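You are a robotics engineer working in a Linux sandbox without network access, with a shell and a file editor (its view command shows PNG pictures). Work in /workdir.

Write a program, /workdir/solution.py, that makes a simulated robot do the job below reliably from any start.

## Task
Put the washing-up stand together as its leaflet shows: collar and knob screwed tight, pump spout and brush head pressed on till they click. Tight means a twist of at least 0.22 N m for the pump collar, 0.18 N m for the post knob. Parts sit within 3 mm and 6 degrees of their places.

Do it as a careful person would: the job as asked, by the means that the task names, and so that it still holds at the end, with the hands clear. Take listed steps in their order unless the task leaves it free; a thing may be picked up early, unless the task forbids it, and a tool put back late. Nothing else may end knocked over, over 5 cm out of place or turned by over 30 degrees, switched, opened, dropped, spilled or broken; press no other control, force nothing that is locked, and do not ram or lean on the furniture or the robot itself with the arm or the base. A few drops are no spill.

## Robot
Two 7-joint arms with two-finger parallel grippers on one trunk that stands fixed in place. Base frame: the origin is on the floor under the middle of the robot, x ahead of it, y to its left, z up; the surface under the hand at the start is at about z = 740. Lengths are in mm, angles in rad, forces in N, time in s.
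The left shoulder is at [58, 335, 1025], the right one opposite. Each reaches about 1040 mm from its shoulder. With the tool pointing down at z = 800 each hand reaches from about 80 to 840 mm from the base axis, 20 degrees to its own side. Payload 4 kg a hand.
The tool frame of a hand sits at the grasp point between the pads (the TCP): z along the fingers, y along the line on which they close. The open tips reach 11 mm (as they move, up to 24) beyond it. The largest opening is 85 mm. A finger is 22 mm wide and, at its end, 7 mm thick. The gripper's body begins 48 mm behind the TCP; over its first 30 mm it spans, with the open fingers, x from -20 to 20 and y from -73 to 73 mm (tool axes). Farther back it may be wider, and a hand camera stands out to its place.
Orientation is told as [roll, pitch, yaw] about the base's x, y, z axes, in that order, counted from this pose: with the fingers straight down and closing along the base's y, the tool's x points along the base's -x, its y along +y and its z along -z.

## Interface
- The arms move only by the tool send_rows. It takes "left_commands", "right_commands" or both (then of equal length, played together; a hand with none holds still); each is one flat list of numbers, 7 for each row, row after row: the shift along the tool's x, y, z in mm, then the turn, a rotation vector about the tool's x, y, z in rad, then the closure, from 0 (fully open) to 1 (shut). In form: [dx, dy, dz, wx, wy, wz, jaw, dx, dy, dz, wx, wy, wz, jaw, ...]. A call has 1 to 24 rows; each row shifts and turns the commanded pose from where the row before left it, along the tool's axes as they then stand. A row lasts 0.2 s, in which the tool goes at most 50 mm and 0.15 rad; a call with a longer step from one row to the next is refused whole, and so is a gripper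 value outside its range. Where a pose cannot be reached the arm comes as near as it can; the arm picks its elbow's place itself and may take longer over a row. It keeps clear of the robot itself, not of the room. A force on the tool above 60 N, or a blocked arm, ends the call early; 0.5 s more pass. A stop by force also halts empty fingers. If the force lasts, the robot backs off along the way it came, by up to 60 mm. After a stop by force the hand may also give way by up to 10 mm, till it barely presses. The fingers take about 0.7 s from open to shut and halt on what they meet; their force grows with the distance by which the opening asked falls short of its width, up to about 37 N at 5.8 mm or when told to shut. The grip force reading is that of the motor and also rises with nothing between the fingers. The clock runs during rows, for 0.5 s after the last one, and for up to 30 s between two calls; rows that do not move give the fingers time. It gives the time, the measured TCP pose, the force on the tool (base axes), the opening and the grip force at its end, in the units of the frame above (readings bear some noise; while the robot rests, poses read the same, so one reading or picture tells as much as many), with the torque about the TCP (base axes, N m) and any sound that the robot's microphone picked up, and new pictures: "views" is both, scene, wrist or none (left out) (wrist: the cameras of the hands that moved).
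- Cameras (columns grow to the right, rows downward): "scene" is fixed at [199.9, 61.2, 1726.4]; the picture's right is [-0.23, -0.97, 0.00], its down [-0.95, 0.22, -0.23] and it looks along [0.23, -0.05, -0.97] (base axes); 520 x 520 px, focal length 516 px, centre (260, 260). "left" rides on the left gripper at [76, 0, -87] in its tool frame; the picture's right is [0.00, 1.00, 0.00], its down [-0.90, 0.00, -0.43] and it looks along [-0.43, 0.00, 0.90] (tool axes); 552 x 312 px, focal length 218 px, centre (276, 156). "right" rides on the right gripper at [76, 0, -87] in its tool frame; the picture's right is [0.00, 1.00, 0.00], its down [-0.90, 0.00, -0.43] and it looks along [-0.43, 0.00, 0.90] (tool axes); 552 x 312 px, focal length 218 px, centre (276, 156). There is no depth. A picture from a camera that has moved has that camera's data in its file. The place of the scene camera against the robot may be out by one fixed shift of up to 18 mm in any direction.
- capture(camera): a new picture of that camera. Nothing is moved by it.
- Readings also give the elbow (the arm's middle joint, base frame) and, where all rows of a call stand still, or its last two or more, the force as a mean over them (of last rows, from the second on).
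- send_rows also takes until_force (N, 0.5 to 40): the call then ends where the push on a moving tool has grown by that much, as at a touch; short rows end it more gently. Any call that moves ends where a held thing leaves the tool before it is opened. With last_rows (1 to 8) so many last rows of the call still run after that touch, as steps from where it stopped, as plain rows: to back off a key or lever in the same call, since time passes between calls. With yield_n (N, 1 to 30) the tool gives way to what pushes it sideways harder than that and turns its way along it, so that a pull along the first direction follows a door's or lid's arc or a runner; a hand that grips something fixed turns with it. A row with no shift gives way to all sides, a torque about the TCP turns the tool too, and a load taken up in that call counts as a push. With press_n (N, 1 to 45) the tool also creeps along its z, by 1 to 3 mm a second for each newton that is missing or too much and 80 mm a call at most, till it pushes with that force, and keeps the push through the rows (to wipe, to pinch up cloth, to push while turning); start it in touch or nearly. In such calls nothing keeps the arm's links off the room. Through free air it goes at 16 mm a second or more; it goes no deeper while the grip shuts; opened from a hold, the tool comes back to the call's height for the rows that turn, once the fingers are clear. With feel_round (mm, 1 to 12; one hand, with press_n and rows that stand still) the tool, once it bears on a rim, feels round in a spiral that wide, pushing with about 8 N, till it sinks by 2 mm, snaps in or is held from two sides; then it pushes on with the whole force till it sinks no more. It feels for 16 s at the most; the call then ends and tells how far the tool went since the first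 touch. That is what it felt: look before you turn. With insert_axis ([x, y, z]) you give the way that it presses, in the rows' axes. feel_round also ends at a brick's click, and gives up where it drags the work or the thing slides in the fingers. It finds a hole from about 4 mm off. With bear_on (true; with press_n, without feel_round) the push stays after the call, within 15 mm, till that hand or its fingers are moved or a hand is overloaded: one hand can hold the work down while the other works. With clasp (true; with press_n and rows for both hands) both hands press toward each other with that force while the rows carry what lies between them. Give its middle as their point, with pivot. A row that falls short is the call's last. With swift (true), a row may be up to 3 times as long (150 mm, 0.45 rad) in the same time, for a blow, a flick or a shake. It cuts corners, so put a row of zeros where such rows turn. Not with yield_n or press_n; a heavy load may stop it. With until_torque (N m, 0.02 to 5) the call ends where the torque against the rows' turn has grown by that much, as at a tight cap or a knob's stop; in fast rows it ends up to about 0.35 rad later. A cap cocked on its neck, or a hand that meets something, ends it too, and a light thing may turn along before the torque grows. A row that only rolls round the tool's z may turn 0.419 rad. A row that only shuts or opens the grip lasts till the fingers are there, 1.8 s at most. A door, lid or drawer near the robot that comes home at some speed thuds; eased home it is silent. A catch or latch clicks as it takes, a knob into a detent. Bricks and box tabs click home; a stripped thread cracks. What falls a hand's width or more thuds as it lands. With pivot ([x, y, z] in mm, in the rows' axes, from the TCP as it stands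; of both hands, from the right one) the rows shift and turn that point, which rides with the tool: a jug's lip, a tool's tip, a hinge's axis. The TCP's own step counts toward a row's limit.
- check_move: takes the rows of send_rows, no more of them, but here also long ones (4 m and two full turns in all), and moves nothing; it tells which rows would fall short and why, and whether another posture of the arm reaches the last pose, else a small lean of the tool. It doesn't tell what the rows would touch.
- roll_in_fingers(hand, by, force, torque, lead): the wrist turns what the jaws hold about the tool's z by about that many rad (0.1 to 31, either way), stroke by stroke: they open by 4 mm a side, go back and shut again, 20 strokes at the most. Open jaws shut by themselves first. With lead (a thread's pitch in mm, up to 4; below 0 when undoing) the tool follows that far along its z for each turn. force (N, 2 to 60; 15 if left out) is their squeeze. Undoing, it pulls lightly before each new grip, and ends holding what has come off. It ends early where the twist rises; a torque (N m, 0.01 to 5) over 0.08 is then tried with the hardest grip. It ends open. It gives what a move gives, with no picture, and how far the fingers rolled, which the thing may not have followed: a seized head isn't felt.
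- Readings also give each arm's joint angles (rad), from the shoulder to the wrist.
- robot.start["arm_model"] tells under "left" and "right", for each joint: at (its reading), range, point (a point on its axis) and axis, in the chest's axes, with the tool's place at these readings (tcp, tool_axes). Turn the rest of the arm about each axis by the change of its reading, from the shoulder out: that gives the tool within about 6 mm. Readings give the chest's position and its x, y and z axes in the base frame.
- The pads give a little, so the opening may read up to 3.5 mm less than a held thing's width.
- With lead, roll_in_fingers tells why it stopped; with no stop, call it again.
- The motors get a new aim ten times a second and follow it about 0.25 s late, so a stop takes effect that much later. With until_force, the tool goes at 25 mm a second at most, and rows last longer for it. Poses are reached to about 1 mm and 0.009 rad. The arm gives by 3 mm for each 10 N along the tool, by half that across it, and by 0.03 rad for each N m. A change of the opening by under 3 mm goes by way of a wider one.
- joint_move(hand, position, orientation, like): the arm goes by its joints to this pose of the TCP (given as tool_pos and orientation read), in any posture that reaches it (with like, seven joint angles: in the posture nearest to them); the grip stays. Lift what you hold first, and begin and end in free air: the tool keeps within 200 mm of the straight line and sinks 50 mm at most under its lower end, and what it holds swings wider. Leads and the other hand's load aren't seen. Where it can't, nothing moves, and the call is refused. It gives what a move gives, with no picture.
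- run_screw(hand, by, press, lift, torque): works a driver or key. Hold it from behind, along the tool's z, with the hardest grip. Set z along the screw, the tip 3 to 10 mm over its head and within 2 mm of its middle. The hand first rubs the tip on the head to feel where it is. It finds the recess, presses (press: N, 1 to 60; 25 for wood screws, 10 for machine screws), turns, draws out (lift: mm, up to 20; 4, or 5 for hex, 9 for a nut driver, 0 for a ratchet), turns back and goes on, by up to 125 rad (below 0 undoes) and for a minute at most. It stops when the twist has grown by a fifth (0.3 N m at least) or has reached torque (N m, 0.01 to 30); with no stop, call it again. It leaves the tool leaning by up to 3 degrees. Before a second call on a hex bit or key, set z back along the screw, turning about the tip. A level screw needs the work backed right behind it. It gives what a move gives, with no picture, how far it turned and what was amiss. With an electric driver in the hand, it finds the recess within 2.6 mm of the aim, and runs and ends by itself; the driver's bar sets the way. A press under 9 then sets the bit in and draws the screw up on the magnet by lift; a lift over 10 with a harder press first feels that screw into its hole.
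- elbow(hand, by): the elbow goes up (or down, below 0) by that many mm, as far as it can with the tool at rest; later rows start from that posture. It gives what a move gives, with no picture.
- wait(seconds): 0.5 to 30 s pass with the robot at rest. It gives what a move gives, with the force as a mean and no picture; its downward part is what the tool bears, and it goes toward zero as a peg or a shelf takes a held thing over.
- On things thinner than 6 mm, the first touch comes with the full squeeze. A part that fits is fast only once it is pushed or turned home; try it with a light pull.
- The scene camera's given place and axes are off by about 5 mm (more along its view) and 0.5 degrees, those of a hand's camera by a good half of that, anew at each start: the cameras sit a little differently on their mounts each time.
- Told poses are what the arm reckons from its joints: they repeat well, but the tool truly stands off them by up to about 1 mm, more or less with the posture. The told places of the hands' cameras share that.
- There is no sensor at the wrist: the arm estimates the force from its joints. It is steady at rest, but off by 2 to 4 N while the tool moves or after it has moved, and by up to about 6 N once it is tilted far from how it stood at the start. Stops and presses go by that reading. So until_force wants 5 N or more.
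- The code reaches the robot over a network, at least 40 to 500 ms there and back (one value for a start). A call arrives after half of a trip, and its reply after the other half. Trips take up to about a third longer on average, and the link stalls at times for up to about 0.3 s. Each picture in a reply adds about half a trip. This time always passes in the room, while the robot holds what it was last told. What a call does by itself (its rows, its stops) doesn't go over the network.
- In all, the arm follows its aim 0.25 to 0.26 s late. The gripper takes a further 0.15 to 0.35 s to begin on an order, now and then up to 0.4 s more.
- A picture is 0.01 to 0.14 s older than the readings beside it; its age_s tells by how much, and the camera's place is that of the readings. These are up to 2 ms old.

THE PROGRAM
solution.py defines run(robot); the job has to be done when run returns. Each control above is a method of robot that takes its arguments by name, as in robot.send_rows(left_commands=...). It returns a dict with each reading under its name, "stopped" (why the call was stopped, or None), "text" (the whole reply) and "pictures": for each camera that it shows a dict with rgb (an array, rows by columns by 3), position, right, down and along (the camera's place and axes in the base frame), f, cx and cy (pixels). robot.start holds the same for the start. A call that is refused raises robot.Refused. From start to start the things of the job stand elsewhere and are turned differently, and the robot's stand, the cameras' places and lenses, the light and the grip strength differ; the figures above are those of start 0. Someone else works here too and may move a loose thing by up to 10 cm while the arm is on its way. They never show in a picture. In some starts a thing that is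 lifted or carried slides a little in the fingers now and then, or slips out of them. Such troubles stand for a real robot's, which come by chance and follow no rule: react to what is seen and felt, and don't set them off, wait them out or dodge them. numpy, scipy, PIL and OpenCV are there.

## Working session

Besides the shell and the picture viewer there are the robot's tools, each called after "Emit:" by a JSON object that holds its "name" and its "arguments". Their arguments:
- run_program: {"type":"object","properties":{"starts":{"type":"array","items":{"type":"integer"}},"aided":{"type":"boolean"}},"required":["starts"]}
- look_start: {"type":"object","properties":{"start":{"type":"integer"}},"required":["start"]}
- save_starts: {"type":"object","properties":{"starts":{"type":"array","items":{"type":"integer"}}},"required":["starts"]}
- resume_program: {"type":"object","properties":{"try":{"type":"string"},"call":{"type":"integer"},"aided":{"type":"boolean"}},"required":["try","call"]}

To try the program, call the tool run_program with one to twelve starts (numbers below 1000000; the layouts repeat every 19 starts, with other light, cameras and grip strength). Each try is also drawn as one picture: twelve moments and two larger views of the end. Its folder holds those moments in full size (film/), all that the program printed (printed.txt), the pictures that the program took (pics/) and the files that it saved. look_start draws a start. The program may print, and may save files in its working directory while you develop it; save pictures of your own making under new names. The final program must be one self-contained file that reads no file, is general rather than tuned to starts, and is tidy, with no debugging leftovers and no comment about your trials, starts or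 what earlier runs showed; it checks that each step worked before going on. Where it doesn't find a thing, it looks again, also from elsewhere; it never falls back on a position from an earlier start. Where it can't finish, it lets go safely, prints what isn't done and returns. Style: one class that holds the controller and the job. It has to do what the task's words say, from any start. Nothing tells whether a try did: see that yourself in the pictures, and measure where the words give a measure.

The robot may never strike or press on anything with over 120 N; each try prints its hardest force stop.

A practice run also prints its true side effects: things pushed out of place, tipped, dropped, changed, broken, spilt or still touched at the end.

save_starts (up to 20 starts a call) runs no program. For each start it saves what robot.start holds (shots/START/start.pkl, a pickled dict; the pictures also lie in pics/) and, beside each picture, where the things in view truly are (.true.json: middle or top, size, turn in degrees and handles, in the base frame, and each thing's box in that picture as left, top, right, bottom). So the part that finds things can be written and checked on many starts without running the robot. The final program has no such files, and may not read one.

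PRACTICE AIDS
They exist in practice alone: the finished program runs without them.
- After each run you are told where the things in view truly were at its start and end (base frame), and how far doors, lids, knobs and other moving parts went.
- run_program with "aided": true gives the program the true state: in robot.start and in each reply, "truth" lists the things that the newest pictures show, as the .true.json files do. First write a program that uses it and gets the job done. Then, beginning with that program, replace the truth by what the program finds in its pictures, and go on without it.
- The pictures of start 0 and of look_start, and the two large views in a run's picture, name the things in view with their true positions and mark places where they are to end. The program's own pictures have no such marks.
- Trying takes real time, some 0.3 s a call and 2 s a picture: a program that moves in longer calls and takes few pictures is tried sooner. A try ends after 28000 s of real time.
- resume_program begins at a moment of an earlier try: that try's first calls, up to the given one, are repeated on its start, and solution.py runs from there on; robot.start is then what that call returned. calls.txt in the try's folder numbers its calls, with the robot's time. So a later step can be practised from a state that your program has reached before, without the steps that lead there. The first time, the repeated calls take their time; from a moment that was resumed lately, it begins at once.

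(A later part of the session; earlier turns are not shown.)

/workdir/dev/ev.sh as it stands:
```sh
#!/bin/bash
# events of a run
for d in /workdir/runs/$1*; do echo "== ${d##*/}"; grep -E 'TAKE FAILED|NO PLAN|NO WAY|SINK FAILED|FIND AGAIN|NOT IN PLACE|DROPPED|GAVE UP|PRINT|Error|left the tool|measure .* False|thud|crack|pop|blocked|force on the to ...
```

```bash
cd /workdir && dev/ev.sh 032_start222 170 40; dev/ev.sh 032_start223 170 40; dev/ev.sh 032_start231 170 40; cat dev/x_drop.py
```

```text
== 032_start222
DROPPED grid [404.0, 138.0, 757.0] tilt 13 from [497. 131. 789.]
PRINT Looking again: dropped.
FIND AGAIN grid at [496.7 130.9 797.1] y91.7 l0.4 | err [92.7 -7.1 40.1] y86.0 l13
DROPPED pot [446.0, -77.0, 761.0] tilt 0 from [470. 4. 788.]
PRINT Looking again: dropped.
FIND AGAIN pot at [470.5 3.7 809.1] y-3.2 l0.2 | err [24.5 80.7 48.1] y152.0 l0
DROPPED no: twisted
NOT IN PLACE spout [ 0.5 -0.1 0. ] [-0. 0. 13.3]
PRINT Setback: the spout does not sit right.
FIND AGAIN spout at [537.6 213.8 876.1] y-73.1 l0.0 | err [ 0.6 -0.2 0.1] y-73.0 l0
measure collar False [97, 98] 0.23[-0.5 -0.3 -0. ] at [548.8 217.9 844. ] y63.6 l0.0 | err [ -0.2 0.9 -32. ] y-128.0 l0
SINK FAILED spout at [533.9 216.8 891.3] y-86.6 l0.5 | err [ 0.9 -0.2 1.3] y-89.0 l2
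measure collar False [100, 101] 0.20[ 0.6 -0.2 -0. ] at [548.9 217.8 844. ] y63.6 l0.0 | err [ 0.9 -0.2 -33. ] y-129.0 l2
SINK FAILED spout at [536.3 218.2 888.7] y-83.4 l0.3 | err [-0.7 0.2 -1.3] y-84.0 l1
measure collar False [103, 104] 0.24[0.1 0.1 0. ] at [548.9 217.9 844. ] y63.5 l0.0 | err [ -2.1 -0.1 -35. ] y-127.0 l1
SINK FAILED spout at [535.6 217.3 888.6] y-85.6 l0.5 | err [-1.4 0.3 -1.4] y-86.0 l1
measure collar False [106, 107] 0.25[-0.6 0.8 0. ] at [548.7 218. 844. ] y63.6 l0.0 | err [ -3.3 1. -35. ] y-126.0 l1
SINK FAILED spout at [537.8 218.3 888.9] y-82.9 l0.3 | err [-1.2 0.3 -1.1] y-83.0 l0
PRINT Setback: the spout does not go into its place.
#552 1323s l heard: pop stopped in row 13 (left hand): the force on the tool passed its limit at 84 N (the readings are from after the stop); the commanded pose is now t
#555 1328s l stopped in row 6 (left hand): the force on the tool passed its limit at 87 N (the readings are from after the stop); the commanded pose is now the measured 
#558 1332s l stopped in row 6 (left hand): the force on the tool passed its limit at 77 N (the readings are from after the stop); the commanded pose is now the measured 
NO WAY left [ 400. -263. 790.] 2 namespace(reach=np.float64(677.8378989978049), heading=np.float64(-1.0609671308982398), crossing=np.float64(1.0713050954050516), bend=np
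GAVE UP spout the left hand finds no clear way
#561 1339s l stopped in row 15 (left hand): the force on the tool passed its limit at 69 N (the readings are from after the stop); the commanded pose is now the measured
#566 1347s l stopped in row 6 (left hand): the force on the tool passed its limit at 88 N (the readings are from after the stop); the commanded pose is now the measured 
#569 1351s l stopped in row 6 (left hand): the force on the tool passed its limit at 85 N (the readings are from after the stop); the commanded pose is now the measured 
NO WAY left [ 399. -263. 790.] 2 namespace(reach=np.float64(681.3822601083227), heading=np.float64(-1.0446454643325946), crossing=np.float64(1.0549834288394064), bend=np
#573 1358s l heard: thud
#601 1414s l heard: thud
DROPPED head [332.0, -97.0, 758.0] tilt 0 from [488. 13. 902.]
PRINT Looking again: dropped.
FIND AGAIN head at [488.3 12.7 920.4] y12.0 l0.2 | err [156.3 109.7 162.4] y14.0 l0
PRINT Looking again: the spout is not where it was.
FIND AGAIN spout at [ 403.5 -252.8 848.5] y-179.8 l1.2 | err [ 16.5 -51.8 99.5] y88.0 l90
TAKE FAILED post
#778 1839s l heard: thud
DROPPED bar [442.0, 76.0, 753.0] tilt 0 from [551. 116. 962.]
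PRINT Looking again: dropped.
FIND AGAIN bar at [550.9 116. 974.9] y88.7 l0.2 | err [108.9 40. 221.9] y-113.0 l0
== 032_start223
DROPPED grid [416.0, 74.0, 754.0] tilt 16 from [522. 52. 788.]
PRINT Looking again: dropped.
FIND AGAIN grid at [521.8 52. 795.7] y92.0 l0.2 | err [105.8 -22. 41.7] y-84.0 l16
#233 529s r heard: thud
DROPPED pot [479.0, -274.0, 763.0] tilt 90 from [527. -58. 906.]
PRINT Looking again: dropped.
FIND AGAIN pot at [526.8 -57.7 927.1] y11.4 l0.2 | err [ 47.8 216.3 164.1] y-115.0 l90
PRINT Setback: the pot is not to be seen.
FIND AGAIN pot at [ 480. -272.3 761. ] y19.4 l180.0 | err [ 1. 1.7 -2. ] y-115.0 l90
GAVE UP pot the pot is not to be seen
#443 1195s r heard: thud
DROPPED insert [483.0, -22.0, 751.0] tilt 82 from [588. -52. 867.]
PRINT Looking again: dropped.
FIND AGAIN insert at [588.6 -51.8 921.3] y107.2 l0.2 | err [105.6 -29.8 170.3] y136.0 l82
#559 1433s l heard: thud stopped in row 17 (left hand): the held thing left the tool; the commanded pose is now the measured one
PRINT Looking again: the collar has left the fingers.
FIND AGAIN collar at [573.1 45.6 906.1] y-8.1 l0.4 | err [ 23.1 -32.4 132.1] y65.0 l180
measure collar* False [143] 0.45[0. 0.1 0. ] at [579.4 328.7 759.3] y89.4 l90.0 | err [-0.6 0.7 0.3] y-1.0 l90
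TAKE FAILED collar
PRINT Looking again: the collar has left the fingers.
FIND AGAIN collar at [580.5 329.7 786.8] y-90.1 l89.9 | err [-1.5 3.7 27.8] y0.0 l90
#759 1960s l stopped in row 3 (left hand): the held thing left the tool; the commanded pose is now the measured one
PRINT Correcting: the bar has slid in the fingers.
PRINT The stand is assembled.
== 032_start231
DROPPED flask [504.0, 142.0, 799.0] tilt 0 from [504. 142. 787.]
PRINT Looking again: dropped.
FIND AGAIN flask at [503.7 142. 834.4] y-2.1 l0.2 | err [-0.3 -0. 35.4] y-3.0 l0
DROPPED handle [402.0, -123.0, 754.0] tilt 93 from [494. -27. 818.]
PRINT Looking again: dropped.
FIND AGAIN handle at [493.8 -26.9 878.6] y12.4 l0.2 | err [ 91.8 96.1 124.6] y-53.0 l93
PRINT Looking again: the collar is not where it was.
FIND AGAIN collar at [619.6 -33.7 748. ] y8.1 l0.0 | err [-53.4 24.3 -0. ] y-59.0 l0
TAKE FAILED collar
DROPPED no: twisted
NOT IN PLACE spout [ 0.2 -1.1 0. ] [ 0. -0. 13.]
PRINT Setback: the spout does not sit right.
FIND AGAIN spout at [491.1 140.4 876.1] y-79.3 l0.0 | err [-0.9 0.4 0.1] y-78.0 l0
measure collar False [122, 123] 0.28[-0.5 -0.2 -0. ] at [504.4 142.5 844. ] y12.6 l0.0 | err [ -0.6 -0.5 -32. ] y-72.0 l1
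SINK FAILED spout at [492.2 142.6 890.1] y-91.9 l0.2 | err [0.2 0.6 1.1] y-90.0 l2
measure collar False [125, 126] 0.31[ 0.2 -0.1 0. ] at [504.2 142.7 844. ] y12.7 l0.0 | err [ -1.8 0.7 -34. ] y-70.0 l2
SINK FAILED spout at [491.2 143.6 890.1] y-93.3 l0.4 | err [0.2 0.6 1.1] y-89.0 l2
measure collar False [128, 129] 0.29[ 0.3 -0.2 0. ] at [504.5 142.7 844. ] y12.6 l0.0 | err [ -1.5 0.7 -34. ] y-67.0 l2
SINK FAILED spout at [492. 140.5 888.8] y-94.0 l1.0 | err [0. 1.5 0.8] y-87.0 l4
measure collar False [131, 132] 0.29[0.4 0.1 0. ] at [504.3 142.6 844. ] y12.8 l0.0 | err [ -3.7 -0.4 -34. ] y-64.0 l4
SINK FAILED spout at [493. 143.5 889.5] y-90.1 l0.4 | err [0. 0.5 0.5] y-89.0 l2
PRINT Setback: the spout does not go into its place.
#613 1446s l heard: pop stopped in row 4 (left hand): the force on the tool passed its limit at 60 N (the readings are from after the stop); the commanded pose is now th
#616 1450s l stopped in row 6 (left hand): the force on the tool passed its limit at 68 N (the readings are from after the stop); the commanded pose is now the measured 
#619 1455s l stopped in row 6 (left hand): the force on the tool passed its limit at 90 N (the readings are from after the stop); the commanded pose is now the measured 
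NO WAY left [528. 328. 788.] 7 namespace(reach=np.float64(511.45567967004666), heading=np.float64(-0.02848148024595009), crossing=np.float64(0.05971762439086014), bend=np
GAVE UP spout the left hand finds no clear way
#622 1463s l stopped in row 20 (left hand): the force on the tool passed its limit at 74 N (the readings are from after the stop); the commanded pose is now the measured
#627 1470s l stopped in row 6 (left hand): the force on the tool passed its limit at 65 N (the readings are from after the stop); the commanded pose is now the measured 
#630 1475s l stopped in row 6 (left hand): the force on the tool passed its limit at 60 N (the readings are from after the stop); the commanded pose is now the measured 
NO WAY left [524. 326. 788.] 7 namespace(reach=np.float64(464.94451694731697), heading=np.float64(-0.10335376787497667), crossing=np.float64(0.13458991201988674), bend=np
#634 1482s l heard: thud
#718 1630s r heard: thud
DROPPED bar [475.0, 67.0, 789.0] tilt 0 from [549. 55. 962.]
PRINT Looking again: dropped.
FIND AGAIN bar at [548.8 54.9 974.8] y87.4 l0.4 | err [ 73.8 -12.1 185.8] y-102.0 l0
NO PLAN bar 4s at [471.4 49.7 775.2] y77.9 l179.0 | err [ -3.6 -17.3 -13.8] y-102.0 l0
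PRINT Setback: neither hand can bring the bar to its place.
FIND AGAIN bar at [471.4 49.7 775.2] y77.9 l179.0 | err [ -3.6 -17.3 -13.8] y-102.0 l0
NO PLAN bar 3s at [471.7 51. 774.8] y-102.1 l179.1 | err [ -3.3 -16. -14.2] y-102.0 l0
# drops parts on purpose (dev only) and lets the program recover
class Drop(Dev):
    def seat(s, hand, turned):
        t = hand.load
        if t.name in s.todo:
            s.todo.remove(t.name)
            path = s.route(hand, s.tool(hand), s.roll(hand), s.aim(hand, turned, t.depth + HOVER), s.gap(hand), t, t.pose)
            k = int(np.clip(s.rng.uniform(0, 1) * len(path), 1, len(path) - 1)); s.glide(hand, path[:k]); grip = t.pose
            s.unload(hand); hand.closure = 1 - (t.width + 10) / 85; s.follow(hand, path[k:k + 6]); s.call('wait', seconds=1.5); t.pose = s.tool(hand) @ grip; s.shift(hand, 70 * UP * (t.name in ('flask', 'post', 'handle'))); s.set_gap(hand, 0); s.call('capture', camera='scene')
            log('DROPPED', t.name, s.T.get(TN[t.name])['centre'], 'tilt', s.T.get(TN[t.name])['tilt'], 'from', t.pose[:3, 3].round())
            raise LookupError('dropped')
        if t.name == 'spout' and s.twist:
            s.twist = False; log('DROPPED no: twisted'); turned = turned @ pose(rot=about_z(.25))
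        return super().seat(hand, turned)
    def mount(s, t):
        if t.on != 'base' and not s.parts[t.on].fitted or t.name == 'collar' and not s.parts['insert'].fitted: return
        try: super().mount(t)
        except RuntimeError as e:
            log('GAVE UP', t.name, e)
            for h in (s.left, s.right): s.withdraw(h)
def run(robot):
    s = Drop(robot); s.rng = np.random.default_rng(int(sum(robot.start['left_tool_pos']) * 10))
    s.todo = list(s.rng.choice(STEPS, NDROP, replace=False)); log('TODO', s.todo); s.twist = s.rng.uniform() < .4
    try: s.run()
    except Exception: log(traceback.format_exc()); print('EXC')
NDROP = 4
```

```bash
cd /workdir && cat src/e_control.py src/f_job.py
```

```text
class StandAssembler:
    """The controller and the job.

    A step raises LookupError where it loses its part, and RuntimeError where it cannot be finished.
    """

    def __init__(self, robot):
        self.robot = robot
        self.state = dict(robot.start)
        self.parts = make_parts()
        self.base = self.parts["base"]
        self.clicked = False  # whether a catch was last heard to take rather than to let go
        self.bare, self.foreign = np.zeros(AREA_CELLS, bool), np.zeros((0, 3))
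        self.left = self.make_hand("left", 1, (420, 370, 1250))
        self.right = self.make_hand("right", -1, (380, -520, 1200))
        self.left_bound = max(self.left.shoulder[1] + 125, self.tool(self.left)[1, 3] + 60)
        self.known = {}  # what planning has worked out since anything last moved
        self.unmoved = []  # things that are not to be doubted during this step
        self.shunned = []  # postures in which an arm failed during this step

    def make_hand(self, name, side, rest):
        chest = pose(self.state["chest position"], np.transpose(self.state["chest axes"]))
        model = self.state["arm_model"][name]
        hand = Record(name=name, side=side, rest=tool_pose(rest, np.pi), closure=0.0, load=None, tare=0.0,
                      chest=chest, model=model, shoulder=carry(chest, model["point"][1]))
        hand.told_mount = inverse(self.tool(hand)) @ self.told_camera(self.state["pictures"][name])
        hand.mount = hand.told_mount.copy()
        return hand

    # ------------------------------------------------------------ readings

    def call(self, control, **arguments):
        reply = getattr(self.robot, control)(**arguments)
        self.state.update(reply)
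        heard = reply["text"].partition("heard:")[2].partition("\n")[0]
        snap, pop = max(heard.rfind("snap"), heard.rfind("click")), heard.rfind("pop")
        self.clicked = self.clicked if snap == pop else snap > pop
        return reply

    def tool(self, hand):
        rot = Rotation.from_euler("xyz", self.state[hand.name + "_orientation"]).as_matrix()
        return pose(self.state[hand.name + "_tool_pos"], rot @ TOOL_DOWN)

    def gap(self, hand):
        return float(np.clip(self.state[hand.name + "_finger_gap"], 0, 85))

    def arm(self, hand):
        return linkage(hand, self.state[hand.name + "_joint angles"])

    def roll(self, hand):
        return np.pi - hand.side * self.arm(hand).joints[6]

    def other(self, hand):
        return self.left if hand is self.right else self.right

    @staticmethod
    def told_camera(picture):
        axes = np.column_stack([picture["right"], picture["down"], picture["along"]])
        return pose(picture["position"], Rotation.from_matrix(axes).as_matrix())

    def view(self, hand, picture):
        return make_view(picture, hand, self.tool(hand), self.gap(hand))

    def look(self, hand):
        self.call("wait", seconds=0.5)
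        return self.view(hand, self.call("capture", camera=hand.name)["pictures"][hand.name])

    # -------------------------------------------------------------- motion

    def send(self, hand, rows, **options):
        """Plays the rows; raises LookupError if the load has left the fingers."""
        reply = self.call("send_rows", **{hand.name + "_commands": rows}, **options)
        if hand.load and reply["stopped"] and not options:
            self.call("wait", seconds=0.7)
        if hand.load and self.gap(hand) < 3:
            raise LookupError(f"the {self.unload(hand).name} has left the fingers")
        return reply

    def unload(self, hand):
        thing = hand.load
        thing.pose, thing.pivot, thing.held, hand.load = self.tool(hand) @ thing.pose, np.zeros(3), False, None
        return thing

    def follow(self, hand, path, step=40, **options):
        """Moves along the poses; gives the last reply."""
        rows = rows_along(self.tool(hand), path, hand.closure, step)
        for chunk in np.array_split(np.array(rows), -(-len(rows) // 24)):
            reply = self.send(hand, chunk.ravel().tolist(), **options)
            if reply["stopped"]:
                break
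        return reply

    def shift(self, hand, by, step=20, **options):
        return self.follow(hand, [shifted(self.tool(hand), by)], step, **options)

    def press(self, hand, force, seconds, **options):
        """Pushes straight down with that force."""
        rows = [0, 0, 0, 0, 0, 0, hand.closure] * round(seconds / 0.2)
        down = -UP @ self.tool(hand)[:3, :3]
        return self.send(hand, rows, press_n=force + hand.tare, insert_axis=down.tolist(), **options)

    def ease_off(self, hand):
        """Takes the spring out of the arm after a push."""
        push = self.state[hand.name + "_force"][2] - hand.tare
        if push > 3:
            self.shift(hand, ARM_GIVE * (push - 2) * UP, 3)

    def set_gap(self, hand, gap):
        hand.closure = float(np.clip(1 - gap / 85, 0, 1))
        return self.follow(hand, [self.tool(hand)])

    def standing(self, but=()):
        names = [p.name for p in but]
        return [p for p in self.parts.values() if p.pose is not None and not p.held and p.name not in names]

    @staticmethod
    def loads(views):
        hand = views[-1].hand
        return [hand.load] if hand.load and all(view.hand is hand for view in views) else []

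    def obstacles(self, hand, but=()):
        other = self.other(hand)
        clouds = [carry(p.pose, p.cloud) for p in self.standing(but)]
        return np.concatenate(clouds + [self.foreign, carry(other.rest, HAND_CLOUD)])

    def clearance(self, tool, gap, obstacles, load=None, grip=None):
        """The least distance, up to 40, from the hand and its load to the obstacles."""
        least = 40.0
        for shape, frame in [(hand_shape(gap), tool)] + ([(load.shape, tool @ grip)] if load else []):
            solids = [s for s in shape if not s.hole]
            outline = carry(frame, corners(solids))
            least = min(least, self.left_bound + 20 - outline[:, 1].max())
            near = obstacles[obstacles[:, 2] > outline[:, 2].min() - least]
            near = near[np.all((near > outline.min(0) - least) & (near < outline.max(0) + least), axis=1)]
            if len(near):
                least = min(least, distance(solids, carry(inverse(frame), near)).min())
        return least

    def route(self, hand, start, roll, goal, gap, load=None, grip=None):
        """A short clear way: up, across and down. None if there is none."""
        obstacles = self.obstacles(hand, [load] if load else [])
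        a, b = start[:3, 3], goal[:3, 3]
        aside = unit(np.cross(UP, b - a + [1e-3, 0, 0]))[:2]
        inward = hand.shoulder[:2] + [380, -130 * hand.side]
        ways = [(0, None, 1), (200, None, 4), (300, inward, 1), (400, inward, 4)]  # extra length, via, righting
        ways += [(40 + abs(d), (a + b)[:2] / 2 + d * aside, 1) for d in (-140, -90, -45, 45, 90, 140)]
        lowest = TABLE + (170 if load is None and np.linalg.norm((b - a)[:2]) > 100 else 0)
        heights = np.arange(np.clip(max(a[2], b[2]), lowest, TABLE + 300), TABLE + 441, 20)
        ends = min(self.clearance(end, gap, obstacles, load, grip) for end in (start, goal))
        small = np.linalg.norm(b - a) < 100 and np.linalg.norm(turn_vector(inverse(start) @ goal)) < 0.3
        for margin in (min(20, ends - 1) if small else 20, min(8, ends - 1)):
            for height, (_, *way) in sorted(product(heights, ways), key=lambda option: 2 * option[0] + option[1][0]):
                lifted = [raised(hand, end, height) for end in (start, goal)]
                path = [lifted[0]] + swing(hand, lifted[0], roll, lifted[1], *way)
                if all(reachable(hand, step) for step in path[1:-1]) and all(
                        self.clearance(path[k], gap, obstacles, load, grip) >= margin
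                        for k in np.argsort(np.arange(len(path)) * 0.382 % 1)):
                    return path + [goal]
        return None

    def travel(self, hand, goal):
        """Takes the hand to the goal round whatever stands between."""
        if goal is not hand.rest:
            self.park(self.other(hand))
        load = hand.load
        for _ in range(3):
            self.unwind(hand)
            path = self.route(hand, self.tool(hand), self.roll(hand), goal, self.gap(hand),
                              load, load.pose if load else None)
            if path is None:
                break
            went = self.glide(hand, path)
            miss = inverse(self.tool(hand)) @ goal
            if went and np.linalg.norm(miss[:3, 3]) < 6 and np.linalg.norm(turn_vector(miss)) < 3 * DEG:
                return
            self.shift(hand, 30 * UP)
            self.swing_elbow(hand, [])
        self.shunned.append((hand.name, posture(hand, goal)))
        raise RuntimeError(f"the {hand.name} hand finds no clear way")

    def outlook(self, hand, arm, path):
        """The arm's unease at each pose of the path."""
        arms = accumulate(path, lambda before, goal: rehearsed(hand, before, goal), initial=arm)
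        return np.array([unease(hand, later, self.left_bound) for later in arms])

    def glide(self, hand, path):
        """Follows the path, pausing to swing the elbow where the arm would get uneasy; False if it was stopped."""
        while True:
            ahead = self.outlook(hand, self.arm(hand), path)[1:]
            back = (self.tool(hand) - path[0])[:3, 3]
            if ahead[0] > 1 and np.linalg.norm(back) > 50:
                path, count = [shifted(path[0], back / 2)] + path, 1
            else:
                ahead[-1] *= 2  # the work at the goal needs room to spare
                count = max(1, np.argmax(np.append(ahead, 2) > 1))
            stopped, path = self.follow(hand, path[:count])["stopped"], path[count:]
            if stopped or not path:
                return not stopped
            self.swing_elbow(hand, path[:4])

    def swing_elbow(self, hand, path):
        """Takes the arm to the easiest posture for the path, in steps so small that the tool hardly stirs."""
        tool, now = self.tool(hand), self.arm(hand)
        best = Record(cost=self.outlook(hand, now, path).mean() - 0.15, arms=[])
        for sense in (-1, 1):
            arms = list(self_motion(hand, now, sense))
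            for count in range(1, len(arms) + 1):
                cost = self.outlook(hand, arms[count - 1], path).mean() + 0.005 * count
                best = min(best, Record(cost=cost, arms=arms[:count]), key=COST)
        for arm in reversed(best.arms[::-3]):
            self.repose(hand, tool, arm.joints)

    def repose(self, hand, tool, joints):
        """Moves by the joints to the pose, in the posture nearest to these angles."""
        orientation = Rotation.from_matrix(tool[:3, :3] @ TOOL_DOWN).as_euler("xyz")
        with suppress(self.robot.Refused):
            self.call("joint_move", hand=hand.name, position=tool[:3, 3].tolist(),
                      orientation=orientation.tolist(), like=np.array(joints).tolist())

    def unwind(self, hand):
        """Turns a shoulder or wrist that is bent over backward half a turn round, high above the table."""
        if min(self.arm(hand).joints[[1, 5]]) < 0:
            tool = tool_pose((430, 190 * hand.side, TABLE + 340), np.pi)
            self.follow(hand, [raised(hand, self.tool(hand), tool[2, 3])])
            top = posture(hand, tool)
            self.repose(hand, tool, [0.7, 0.25, 0.4, 1.5, -0.1, top.bend, hand.side * (np.pi - top.roll)])

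    def park(self, hand):
        if np.linalg.norm(self.tool(hand)[:3, 3] - hand.rest[:3, 3]) > 20:
            self.travel(hand, hand.rest)

    # ------------------------------------------------------------- finding

    def sweep(self, hand, aside=0):
        """Pictures of the hand's half of the table from above everything on it."""
        views = []
        for x, y, yaw in ((430, 170, 270), (430, 170, 90), (400, 300, 180), (590, 300, 180),
                          (590, 90, 180), (400, 90, 180)):
            place = (x - aside, 40 + hand.side * (y + aside), TABLE + 305)
            self.travel(hand, tool_pose(place, hand.side * yaw * DEG))
            views.append(self.look(hand))
        return views

    def survey(self):
        """Finds everything, and learns from it how the cameras sit on the hands."""
        hands = (self.left, self.right)
        own = [[self.view(hand, self.robot.start["pictures"][hand.name])] for hand in hands]
        for aside in (0, 60):
            for hand, views in zip(hands, own):
                views += self.sweep(hand, aside)
                hand.table_tone = table_tone(views)
            for thing in self.parts.values():
                thing.pose = None
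            for least in (0.2, SEEN):
                if self.search(self.base, own[0] + own[1], least):
                    for hand, views in zip(hands, own):
                        hand.mount = hand.told_mount
                        fit([self.base], views, hand=hand)
            missing = [name for name in SEARCH_ORDER if not self.search(self.parts[name], own[0] + own[1])]
            if self.base.pose is not None and not set(missing) & set(STEPS):
                break
            own = [[], []]
        if self.base.pose is None:
            raise RuntimeError("the base is not to be seen")
        for hand, views in zip(hands, own):
            fit([copy(p) for p in self.standing() if p.name != "leaflet"], views, (), (3, 2, 2), hand)
        self.map_table(own[0] + own[1])

    def map_table(self, views):
        """Notes where the table is bare but for the parts, and takes all else for low things in the way."""
        parts, kit = (ndimage.binary_dilation(footprint(things), np.ones((3, 3)), 8)
                      for things in ([p for p in self.standing() if p.width], self.standing()))
        self.bare = parts | (ndimage.median_filter(colour_map(views, "table", TABLE), 5) > 0.12)
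        cells = 2 * np.argwhere((ndimage.binary_dilation(self.bare, iterations=8) & ~self.bare & ~kit)[::2, ::2])
        self.foreign = np.column_stack([AREA_CORNER + CELL * cells, np.full(len(cells), TABLE + 22)])
        self.left_bound = max(self.left_bound, max(p.pose[1, 3] for p in self.standing()) + 75)

    def guesses(self, thing, layer, tumbled):
        """Batches of level poses to try, the likeliest kind first."""
        block = self.parts["block"]
        if thing.name in PACKED and block.pose is not None:
            yield [Record(pose=block.pose @ pose((side * 28, 0, PACKED[thing.name]))) for side in (-1, 1)]
        if not tumbled:
            facing_robot = np.arange(140, 220, 3) * DEG if thing.name == "leaflet" else None
            yield likely_poses(thing, thing.rests[0], layer, AREA, facing_robot)
            return
        yield [Record(pose=self.home_of(thing) @ pose(thing.loose * UP, about_z(yaw)))
               for yaw in ANY_YAW[ANY_YAW <= thing.symmetry]]
        for rest in thing.rests + [np.eye(4)] * (thing.name == "post"):
            yield likely_poses(thing, rest, layer, AREA)
            for support in (p for p in (self.base, block) if p.pose is not None):
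                outline = corners(support.shape[:1])
                yield likely_poses(thing, shifted(rest, outline[:, 2].max() * UP), layer,
                                   carry(support.pose, outline * (1, 1, 0)))

    def propped_guesses(self, thing, layer, near):
        """Poses to try in which the thing leans on something, round about a pose."""
        foot = np.append(carry(near, thing.middle)[:2], carry(near, thing.cloud)[:, 2].min())
        ways = product(range(0, 181, 20), range(0, round(thing.symmetry / DEG) or 1, 90))
        found = [guess for way in ways
                 for guess in likely_poses(thing, resting(thing, *way), layer, foot + [[-36], [36]])[:2]]
        return sorted(found, key=BELIEF)[-12:]

    def packed(self, thing):
        block = self.parts["block"]
        return (thing.name in PACKED and block.pose is not None
                and distance(block.shape, carry(inverse(block.pose), thing.pose[:3, 3] + 10 * UP)) < 0)

    def riders(self, thing):
        """What goes along when the thing is moved."""
        return [p for p in self.standing()
                if thing is self.base and p.fitted or thing.name == "block" and self.packed(p)]

    def search(self, thing, views, least=SEEN, tumbled=False):
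        """Seeks the thing anywhere in the pictures, lying any way up if tumbled; tells whether it is there."""
        riders = [(p, inverse(thing.pose) @ p.pose) for p in self.riders(thing)]
        others = self.standing([thing] + [p for p, _ in riders])
        screens = others + [p for p, _ in riders] + self.loads(views)
        finds, trial, layer = [], copy(thing), colour_layers(views, others)
        trial.pivot, nothing = thing.middle, Record(belief=0, pose=None)

        def possible(guess):
            trial.pose = guess.pose
            return (guess.pose is not None and carry(guess.pose, thing.cloud)[:, 2].min() > TABLE - 4
                    and not any(overlap(trial, o) for o in others if not (o.name == "block" and self.packed(trial)))
                    and any(share_in_sight(trial, view, others) >= 0.25 for view in views))

        def best_of(batch, slack):
            found = nothing
            for guess in filter(possible, batch):
                trial.pose, trial.slack = guess.pose, slack
                for rider, offset in riders:
                    rider.pose = trial.pose @ offset
                fit([trial], views, screens, (7, 4, 2) if thing.width else (9, 5, 3, 2))
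                found = max(found, Record(belief=belief(trial, views, screens), pose=trial.pose), key=BELIEF)
            return polished(thing, found, views, screens, slack) if found.belief and thing.width else found

        def strongest(rivals, above=-1):
            return max((found for found in rivals if found.belief > above and possible(found)),
                       key=lambda found: evidence(thing, found, views, screens), default=nothing)

        for batch in self.guesses(thing, layer, tumbled):
            finds.append(best_of(batch, ON_TABLE))
            if finds[-1].belief > SEEN + CLEARLY_BETTER and not tumbled:
                break
        best = level = strongest(finds, SEEN - 0.15 if tumbled else least)
        if tumbled and level.belief < SURE + CLEARLY_BETTER:
            places = [level.pose, shifted(self.home_of(thing), thing.depth / 2 * UP)]
            finds = [best_of(self.propped_guesses(thing, layer, near), TUMBLED) for near in places if near is not None]
            finds += [best_of([guess], TUMBLED) for guess in (level, thing)]
            finds += [best_of([strongest(look_alikes(thing, found))], TUMBLED) for found in finds if found.belief]
            best = strongest([level, strongest(finds, level.belief + 1.5 * CLEARLY_BETTER)])
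        if best.belief > least and thing.name == "grid" and thing.pose is not None:  # its two faces are alike
            thing.pose = max(either_way_up(thing, best.pose), key=lambda p: p[:3, 2] @ (3 * UP + thing.pose[:3, 2]))
        elif best.belief > least:
            thing.pose = best.pose
        for rider, offset in riders:
            rider.pose = thing.pose @ offset
        return best.belief > least

    def look_round(self, hand, spots):
        """Pictures from low over the spots, with the camera on another side each time."""
        views = []
        for spot, swivel in zip(spots, np.linspace(-1.7, 1.7, len(spots))):
            heading = posture(hand, tool_pose(spot, 0)).heading
            tool = self.clear_above(hand, tool_pose(spot, heading + np.pi + swivel))
            if tool is not None:
                self.travel(hand, tool)
                views.append(self.look(hand))
        return views

    def inspect(self, thing, least=SEEN + CLEARLY_BETTER):
        """Makes out from close by which way up a loose part lies; tells whether it is there."""
        middle = carry(thing.pose, thing.middle)
        inward = unit((np.array([450, 30, 0]) - middle) * (1, 1, 0)) + UP / 2
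        for way, hand in product(range(0, 121, 30), sorted((self.left, self.right), key=lambda h: -h.side * middle[1])):
            spot = middle + max(45, 0.6 * thing.size.max()) * UP + way * inward
            if strain(hand, tool_pose(spot, np.pi)) < 0.9:
                break
        if not hand.load:
            self.set_gap(hand, 85)
        views = self.look_round(hand, [spot] * 3)
        return not views or self.search(thing, views, least, tumbled=True)

    def find_again(self, thing, hand):
        """Looks for a thing that has left its place: near that place first, then everywhere."""
        views = []
        for offset in ((-70, 0), (20, 70), (20, -70)) if thing.pose is not None else ():
            place = np.clip(thing.pose[:2, 3] + offset, (300, -330), (590, 330))
            tool = tool_pose((*place, TABLE + 280), np.pi)
            if strain(hand, tool) < 1:
                self.travel(hand, self.clear_above(hand, tool, tool))
                views.append(self.look(hand))
        for helper in (hand, self.other(hand), None):
            least = SEEN + (0.15 if helper else 0.05)
            if views and (self.search(thing, views, SEEN - 0.1, tumbled=True) and self.inspect(thing, least + 0.06)
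                          if thing.width else self.search(thing, views, least)):
                return
            if helper:
                views += self.sweep(helper)
        raise RuntimeError(f"the {thing.name} is not to be seen")

    def notice_changes(self, hand, views):
        """Seeks loose things that are plainly gone from their places; tells whether there were any."""
        screens = self.standing() + self.loads(views)
        gone = []
        for thing in self.standing():
            if not (thing.name in self.unmoved or thing.fitted or self.packed(thing)):
                trial = copy(thing)
                whole = [view for view in views if share_in_sight(thing, view, screens) > 0.7]
                fit([trial], whole, screens, (5, 3))
                if whole and belief(trial, whole, screens) < SEEN - 0.1:
                    gone.append(thing)
        for thing in gone:
            print(f"Looking again: the {thing.name} is not where it was.")
            before = thing.pose[:3, 3]
            self.find_again(thing, hand)
            if np.linalg.norm(thing.pose[:3, 3] - before) < 5:
                self.unmoved.append(thing.name)
        return bool(gone)

    def clear_above(self, hand, tool, otherwise=None):
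        """The pose, raised till the hand and its load are clear, as long as that is within reach."""
        load, obstacles = hand.load, self.obstacles(hand)
        while strain(hand, tool) < 1:
            if self.clearance(tool, self.gap(hand), obstacles, load, load.pose if load else None) >= 12:
                return tool
            tool = shifted(tool, 10 * UP)
        return otherwise

    def calibrate(self, hand):
        """Refines the camera's place on the hand from close views of the base, taken from all round."""
        for _ in range(3):
            views = self.look_round(hand, carry(self.base.pose, [(-30, 0, 90), (30, 0, 90)] * 2))
            trial, rough = copy(self.base), hand.mount
            fit([trial], views, self.standing(), (4, 3, 2, 2), hand)
            steady = all(edge_support(trial, [view], self.standing()) > 0.65 for view in views)
            if steady and len(views) >= 3:
                self.base.pose = trial.pose
                return
            hand.mount = rough
            if steady:
                return
            self.find_again(self.base, hand)
```

```bash
cd /workdir && cat src/g_grasp.py
```

```text
    # ------------------------------------------------------------ planning

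    def home_of(self, thing):
        """The thing's place in the stand, upright."""
        home = self.parts[thing.on].pose @ thing.seat
        return pose(home[:3, 3], about_z(yaw_of(self.base.pose)))

    def burden(self, hand, tool, gap, rise, obstacles):
        """How awkward it is to work at a pose and to come down to it; inf if it can't be done."""
        effort = max(strain(hand, tool), strain(hand, shifted(tool, rise * UP)))
        if effort >= 1 or carry(tool, corners(hand_shape(gap)))[:, 2].min() < TABLE + 1.5:
            return np.inf
        room = np.inf
        for height in (0, rise / 2, rise, TABLE + 300 - tool[2, 3]):
            room = min(room, self.clearance(shifted(tool, height * UP), gap, obstacles))
            if room < 0.5:
                return np.inf
        arm, across = posture(hand, tool), max(0, -hand.side * tool[1, 3] - 150)
        failures = sum(np.linalg.norm(arm.wrist - bad.wrist) < 120 and abs(arm.roll - bad.roll) < 1
                       for name, bad in self.shunned if name == hand.name)
        return 4 * effort ** 2 + 30 / (room + 2) + 0.25 * (arm.roll - np.pi) ** 2 + across / 80 + 40 * failures

    def known_burden(self, thing, hand, place, grasp, spare, rise):
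        """The burden of handling the thing at that place, with the way out along the tool; worked out only once."""
        tool, gap = place @ grasp.pose, grasp.width + spare
        key = (hand.name, gap, rise, (tool.round(2) + 0).tobytes())
        if hand.name not in self.known:
            self.known[hand.name] = self.obstacles(hand, [thing])
            obstacles, back = self.known[hand.name], clear_of(thing, inverse(grasp.pose))[:3, 3]
            cost = self.burden(hand, tool, gap, rise, obstacles) if reachable(hand, tool @ pose(back)) else np.inf
            free = cost < np.inf and all(self.clearance(tool @ pose(share * back), gap, obstacles) > 4 * share
                                         for share in (0.5, 1))
            self.known[key] = cost if free else np.inf

    def picks(self, thing, grasp):
        """The hands that can take the thing with the grasp, each with its best opening."""
        for hand in (self.left, self.right) if pinchable(thing, grasp) else ():
            options = []
            for spare in (OPEN_BARELY, OPEN_ENOUGH, OPEN_WIDE):
                cost = self.known_burden(thing, hand, thing.pose, grasp, spare, self.rise(thing))
                if cost == np.inf:
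                    break
                options.append(Record(hand=hand, grasp=grasp, opening=grasp.width + spare, cost=cost + 20 / spare))
            if options:
                yield min(options, key=COST)

    def plan(self, thing, goal, turns, grasps, rise):
        """The best hand and grasp to bring the thing down by rise to the goal, with any one of the turns."""
        best, turns = Record(cost=np.inf), np.array(turns)
        tools = np.array([grasp.pose for grasp in grasps])
        slants = slant(turns[None] @ tools[:, None])
        oddness = slant(thing.pose @ tools) / 2 + slants.min(1) / 2 + list(map(COST, grasps))
        for k in np.argsort(oddness):
            if oddness[k] + 2 >= best.cost:
                break
            choices = turns[slants[k] < slants[k].min() + 0.1]
            grasp = off_floor(thing, choices[0], off_floor(thing, thing.pose, grasps[k]))
            for pick, turned in product(self.picks(thing, grasp), choices):
                hand, end, cost = pick.hand, goal @ turned @ grasp.pose, oddness[k] + pick.cost
                if cost < best.cost:
                    cost += self.known_burden(thing, hand, goal @ turned, grasp, OPEN_ENOUGH, rise)
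                if cost < best.cost:
                    cost += 0.1 * abs(posture(hand, thing.pose @ grasp.pose).roll - posture(hand, end).roll)
                    best = min(best, Record(**vars(pick) | dict(cost=cost, goal=goal, turned=turned)), key=COST)
        return best if best.cost < np.inf else None

    def plan_home(self, thing):
        return self.plan(thing, self.home_of(thing), thing.turns, thing.grasps, thing.depth + HOVER)

    def free_spots(self, thing):
        """Places on the table with room for the thing, the roomiest first."""
        room = CELL * ndimage.distance_transform_edt(self.bare & ~footprint(self.standing([thing])))
        x, y = AREA_CORNER[:, None, None] + CELL * np.indices(AREA_CELLS)
        room *= (abs(x - 430) < 150) & (abs(y - 30) < 300)
        spots = []
        while len(spots) < 8 and room.max() > thing.size.max() / 2 + 5:
            spots.append(np.array([x.flat[room.argmax()], y.flat[room.argmax()], TABLE]))
            room *= np.hypot(x - spots[-1][0], y - spots[-1][1]) > 70
        return spots

    def plan_stage(self, thing, stages, grasps):
        """The best move to one of the stages, counting the cost of the way home from there."""
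        moves = []
        for stage in sorted(stages, key=COST):
            if moves and stage.cost + 36 > min(map(COST, moves)):
                break
            move = self.plan(thing, stage.goal, stage.turns, grasps, HOVER)
            if move:
                move.cost += stage.cost + 30
                moves.append(move)
        return min(moves, key=COST, default=None)

    def plan_detour(self, thing):
        """The first of the moves that turn the thing, or stand it up, at a free spot till it can be brought home."""
        trial, moves, grasps = copy(thing), [], every_grasp(thing)
        usable = [grasp for grasp in grasps if slant(thing.pose @ grasp.pose) < np.inf
                  and any(self.picks(thing, off_floor(thing, thing.pose, grasp)))]
        rests = [rest for rest in thing.rests if lean_of(rest) < max(lean_of(thing.pose), lean_of(thing.rests[0])) + 1]
        for spot in self.free_spots(thing) if usable else ():
            stages = []
            for rest in rests:
                ways = [pose(rot=about_z(yaw)) @ rest for yaw in ANY_YAW]
                nearer = [stage for stage in stages if lean_of(stage.turns[0]) < lean_of(rest) - 1]
                for turns in [way @ thing.turns for way in ways] if on_side(rest) else [ways]:
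                    trial.pose = pose(spot) @ turns[0]
                    onward = self.plan_home(trial) or self.plan_stage(trial, nearer, grasps)
                    if onward:
                        stages.append(Record(goal=pose(spot), turns=turns, cost=onward.cost))
            moves += filter(None, [self.plan_stage(thing, stages, usable)])
            if len(moves) == 3:
                break
        return min(moves, key=COST, default=None)

    def rise(self, thing):
        """How far the thing is lifted to get it free."""
        if self.packed(thing):
            return 70 - PACKED[thing.name] + HOVER
        offset = thing.pose[:3, 3] - self.home_of(thing)[:3, 3]
        return HOVER + (max(0, thing.depth - offset[2]) if np.hypot(*offset[:2]) < 15 else 0)

    # -------------------------------------------------------------- taking

    def study(self, hand, hover):
        """Two pictures of what lies under the pose: one from straight above it, one from the pose."""
        views = []
        ahead, across = unit(hover[:3, 0] * [1, 1, 0]), hover[:3, 1]
        for offset in (-65 * ahead + 32 * across, -65 * ahead - 32 * across, 40 * across, -40 * across):
            tool = self.clear_above(hand, shifted(hover, offset))
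            if tool is not None and tool[2, 3] < hover[2, 3] + 45:
                self.travel(hand, tool)
                views.append(self.look(hand))
                break
        self.travel(hand, hover)
        return views + [self.look(hand)]

    def measure(self, thing, views, *slacks):
        """Refines the pose from close pictures; tells whether the thing is still there.

        Of several slacks, a later one counts only if it explains the pictures clearly better.
        """
        others, best = self.standing([thing]) + self.loads(views), Record(belief=SEEN, pose=None)
        shows_turn = thing.symmetry and not thing.flat if thing.held else thing.symmetry or on_side(thing.pose)
        trial = copy(thing)
        for slack in slacks:
            found = refined(trial, views, others, slack * [1, 1, 1, 1, 1, bool(shows_turn)])
            if found.belief > best.belief + CLEARLY_BETTER:
                best, trial.pose = found, found.pose
        if best.pose is None:
            return False
        for rider in self.riders(thing):
            rider.pose = best.pose @ inverse(thing.pose) @ rider.pose
        thing.pose = best.pose
        return True

    def take(self, thing, plan):
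        """Grips the thing and lifts it; tells whether that worked."""
        hand, grasp, opening = plan.hand, plan.grasp, plan.opening
        back = clear_of(thing, inverse(grasp.pose))
        hover, wide = thing.pose @ grasp.pose @ back, grasp.width + OPEN_WIDE
        self.set_gap(hand, wide if self.clearance(hover, wide, self.obstacles(hand)) > 4 else opening)
        views = self.study(hand, hover)
        if self.notice_changes(hand, views):
            return False
        if not self.measure(thing, views, CLOSE_BY, *[LEANING] * bool(thing.pose[2, 3] > TABLE + 3)):
            raise LookupError(f"the {thing.name} is gone")
        tool, rise = thing.pose @ grasp.pose, self.rise(thing)
        if opening < self.gap(hand) - 3:
            self.set_gap(hand, opening)
        if not self.follow(hand, [tool @ back, tool], 5, until_force=9)["stopped"]:
            self.set_gap(hand, 0)
            view, gripped = self.look(hand), copy(thing)
            gripped.held, (gripped.pose, gripped.pivot) = True, squared_up(thing, view.tool, grasp)
            if abs(self.gap(hand) - grasp.width) < 4 and self.measure(gripped, [view], GRIPPED + thing.sway):
                thing.pose, thing.pivot, thing.held, hand.load = gripped.pose, gripped.pivot, True, thing
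                self.shift(hand, rise * UP, 10)
                return True
            self.set_gap(hand, opening)
        self.follow(hand, [tool @ back], 10)
        self.shunned.append((hand.name, posture(hand, tool)))
        return False

    def check_grip(self, hand, views):
        """Measures anew how the load sits between the fingers."""
        thing, before = hand.load, hand.load.pose
        self.measure(thing, views, SAGGED + thing.sway, SLID)
        if np.linalg.norm(carry(thing.pose - before, thing.pivot)) > NEAR_ENOUGH:
            print(f"Correcting: the {thing.name} has slid in the fingers.")
        hand.tare = float(np.clip(self.state[hand.name + "_force"][2], -5, 5))

    def set_down(self, hand, place):
        """Puts the load on the table at that pose."""
        thing = hand.load
        self.travel(hand, shifted(place, HOVER * UP) @ inverse(thing.pose))
        self.check_grip(hand, [self.look(hand)])
        self.follow(hand, [shifted(place, 3 * UP) @ inverse(thing.pose)], 5, until_force=9)
        self.press(hand, 6, 1.2)
        self.release(hand)
        thing.pose = place

    def put_aside(self, hand):
        """Puts the load, if there is one, on a free spot, in any way in which it rests there."""
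        if hand.load is None:
            return
        thing, obstacles, opening = hand.load, self.obstacles(hand), self.gap(hand) + OPEN_ENOUGH
        for rest, spot in product(thing.rests, self.free_spots(thing)):
            places = [pose(spot, about_z(yaw)) @ rest @ turned for turned, yaw in product(thing.turns, ANY_YAW)]
            options = [Record(place=place, cost=slant(tool) + self.burden(hand, tool, opening, HOVER, obstacles))
                       for place, tool in zip(places, places @ inverse(thing.pose)) if slant(tool) < np.inf]
            if options and min(map(COST, options)) < np.inf:
                self.set_down(hand, min(options, key=COST).place)
                return
        raise RuntimeError(f"there is no room to put the {thing.name} down")

    def release(self, hand):
        """Opens the fingers and draws them off the load."""
        if not hand.load.loose:
            self.ease_off(hand)
        back = clear_of(hand.load, hand.load.pose)
        self.unload(hand)
        self.set_gap(hand, self.gap(hand) + OPEN_ENOUGH)
        self.follow(hand, [self.tool(hand) @ back], 12)
```

```bash
cd /workdir && grep -n -A22 "the spout does not go into its place" runs/032_start222/log.txt | cut -c1-210 | head -50; ls runs/032_start222 | head -20; grep -n -B3 -A3 "NOT IN PLACE spout" runs/032_start222/log.txt | cut -c1-200
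```

```text
604:PRINT Setback: the spout does not go into its place.
605-  #551 1320s  l 14r | 457.5 -74.6 924.7 | 0.0 2.4 143.4 F 0 1 -3 Tz -0.03 g 23.7 j 0.6,0.7,-0.3,1.3,0.2,1.2,-0.3 u 0.18 el 175
606-  #552 1323s  l 13r | 404.3 -270.1 865.2 | 0.3 4.7 133.3 F -1 1 2 Tz -0.05 g 23.1 j 1.0,1.0,-0.3,0.8,0.3,1.3,-0.4 u 0.15 el 36 heard: pop stopped in row 13 (left hand): the force on the tool passed its limi
607-  #554 1326s  l 2r | 404.3 -269.8 893.0 | 0.4 4.6 133.3 F 0 -1 0 Tz -0.1 g 23.1 j 1.0,1.0,-0.3,0.7,0.3,1.4,-0.3 u 0.14 el 38
608-  #555 1328s  l 6r | 403.4 -269.2 865.7 | 0.1 3.7 133.4 F -2 1 3 Tz -0.08 g 22.9 j 1.0,1.1,-0.3,0.7,0.3,1.3,-0.4 u 0.14 el 32 stopped in row 6 (left hand): the force on the tool passed its limit at 87 N (th
609-  #557 1330s  l 2r | 403.3 -268.4 894.5 | 0.2 3.8 133.3 F 1 0 -1 Tz -0.07 g 22.9 j 1.0,1.0,-0.3,0.7,0.3,1.4,-0.3 u 0.13 el 35
610-  #558 1332s  l 6r | 402.4 -267.6 865.3 | 0.5 3.6 133.5 F -2 2 4 Tz -0.21 g 22.9 j 1.0,1.1,-0.3,0.7,0.3,1.3,-0.3 u 0.14 el 34 stopped in row 6 (left hand): the force on the tool passed its limit at 77 N (th
611-  #560 1335s  l 2r | 402.8 -267.4 893.4 | 0.6 3.6 133.4 F -1 1 0 Tz -0.17 g 22.9 j 1.0,1.0,-0.3,0.7,0.3,1.4,-0.3 u 0.13 el 36
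612-NO WAY left [ 400. -263.  790.] 2 namespace(reach=np.float64(677.8378989978049), heading=np.float64(-1.0609671308982398), crossing=np.float64(1.0713050954050516), bend=np.float64(1.1754766381419421), roll=n
613-== checkpoint noway_560 call 560 t 1334.9
614-GAVE UP spout the left hand finds no clear way
615-withdraw left
616-  #561 1339s  l 15r | 403.1 -263.9 864.3 | -0.6 2.8 73.4 F -3 3 4 Tz -0.18 g 22.9 j 0.9,1.1,-0.4,0.7,0.4,1.4,0.7 u 0.21 el 42 stopped in row 15 (left hand): the force on the tool passed its limit at 69 N (t
617-  #563 1342s  l 2r | 402.8 -264.3 892.9 | -0.6 2.8 73.4 F -1 -1 -1 Tz 0.05 g 22.9 j 0.9,1.1,-0.4,0.7,0.4,1.4,0.7 u 0.19 el 43
618-  #564 1343s joint_move l | 402.8 -265.0 893.2 | -0.7 2.9 73.4 F 0 -1 0 Tz -0.06 g 22.9 j 0.9,1.1,-0.3,0.6,0.3,1.4,0.7 u 0.14 el 38
619-  #565 1345s joint_move l | 402.6 -264.7 893.5 | -0.5 2.8 73.4 F 1 -2 1 Tz -0.06 g 22.9 j 1.0,1.0,-0.0,0.7,-0.0,1.4,0.8 u 0.02 el 22
620-  #566 1347s  l 6r | 403.5 -264.5 864.3 | -0.7 2.8 73.5 F -1 0 2 Tz 0.06 g 22.9 j 1.0,1.1,-0.0,0.7,-0.0,1.3,0.8 u 0.03 el 21 stopped in row 6 (left hand): the force on the tool passed its limit at 88 N (the
621-  #568 1349s  l 2r | 403.1 -264.0 893.1 | -0.8 2.9 73.5 F 1 0 0 Tz -0.11 g 22.9 j 1.0,1.0,-0.0,0.7,-0.0,1.4,0.8 u 0.03 el 25
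622-  #569 1351s  l 6r | 402.6 -264.8 864.3 | -0.8 2.9 73.6 F -4 2 6 Tz -0.1 g 22.9 j 1.0,1.0,-0.0,0.7,0.0,1.3,0.8 u 0.03 el 22 stopped in row 6 (left hand): the force on the tool passed its limit at 85 N (the 
623-  #571 1354s  l 2r | 403.0 -265.6 893.0 | -0.9 3.0 73.6 F -1 -1 1 Tz -0.07 g 22.9 j 1.0,1.0,-0.0,0.7,0.0,1.4,0.8 u 0.03 el 25
624-NO WAY left [ 399. -263.  790.] 2 namespace(reach=np.float64(681.3822601083227), heading=np.float64(-1.0446454643325946), crossing=np.float64(1.0549834288394064), bend=np.float64(1.202372128820407), roll=np
625-== checkpoint noway_571 call 571 t 1353.8
626-  #572 1356s  l 8r until_force=8 | 403.1 -265.7 864.4 | -0.9 3.0 73.6 F -1 -1 1 Tz -0.05 g 22.9 j 1.0,1.0,-0.0,0.7,0.0,1.3,0.8 u 0.04 el 22 stopped in row 3 (left hand): TOUCH
calls.txt
cp_bar.pkl
cp_collar.pkl
cp_flask.pkl
cp_grid.pkl
cp_handle.pkl
cp_head.pkl
cp_insert.pkl
cp_knob.pkl
cp_noway_560.pkl
cp_noway_571.pkl
cp_post.pkl
cp_pot.pkl
film
film.png
log.txt
noway_560.pkl
noway_571.pkl
pics
printed.txt
497-measure base True [86, 87] 0.87[ 0.2 -0.2  0. ] at [565.9 132.9 753. ] y-86.4 l0.0 | err [-0.1 -0.1  0. ] y-86.0 l0
498-measure collar True [86, 87] 0.57[ 0.2  0.3 -0. ] at [549.1 217.7 844. ] y63.6 l0.0 | err [0.1 0.7 0. ] y-113.0 l0
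499-measure spout True [86, 87] 0.69[-0.1 -0.5  0. ] 0.75[-0.3  0.1  1.5] at [537.6 213.8 876.1] y-73.1 l0.0 | err [ 0.6 -0.2  0.1] y-73.0 l0
500:NOT IN PLACE spout [ 0.5 -0.1  0. ] [-0.   0.  13.3]
501-PRINT Setback: the spout does not sit right.
502-FIND AGAIN spout at [537.6 213.8 876.1] y-73.1 l0.0 | err [ 0.6 -0.2  0.1] y-73.0 l0
503-  #459 1062s  l 14r | 516.9 217.8 1019.9 | -0.3 0.2 101.6 F -1 0 1 Tz 0.0 g 38.0 j 0.4,0.4,0.3,1.4,-0.1,1.3,1.2 u 0.11 el 266
```

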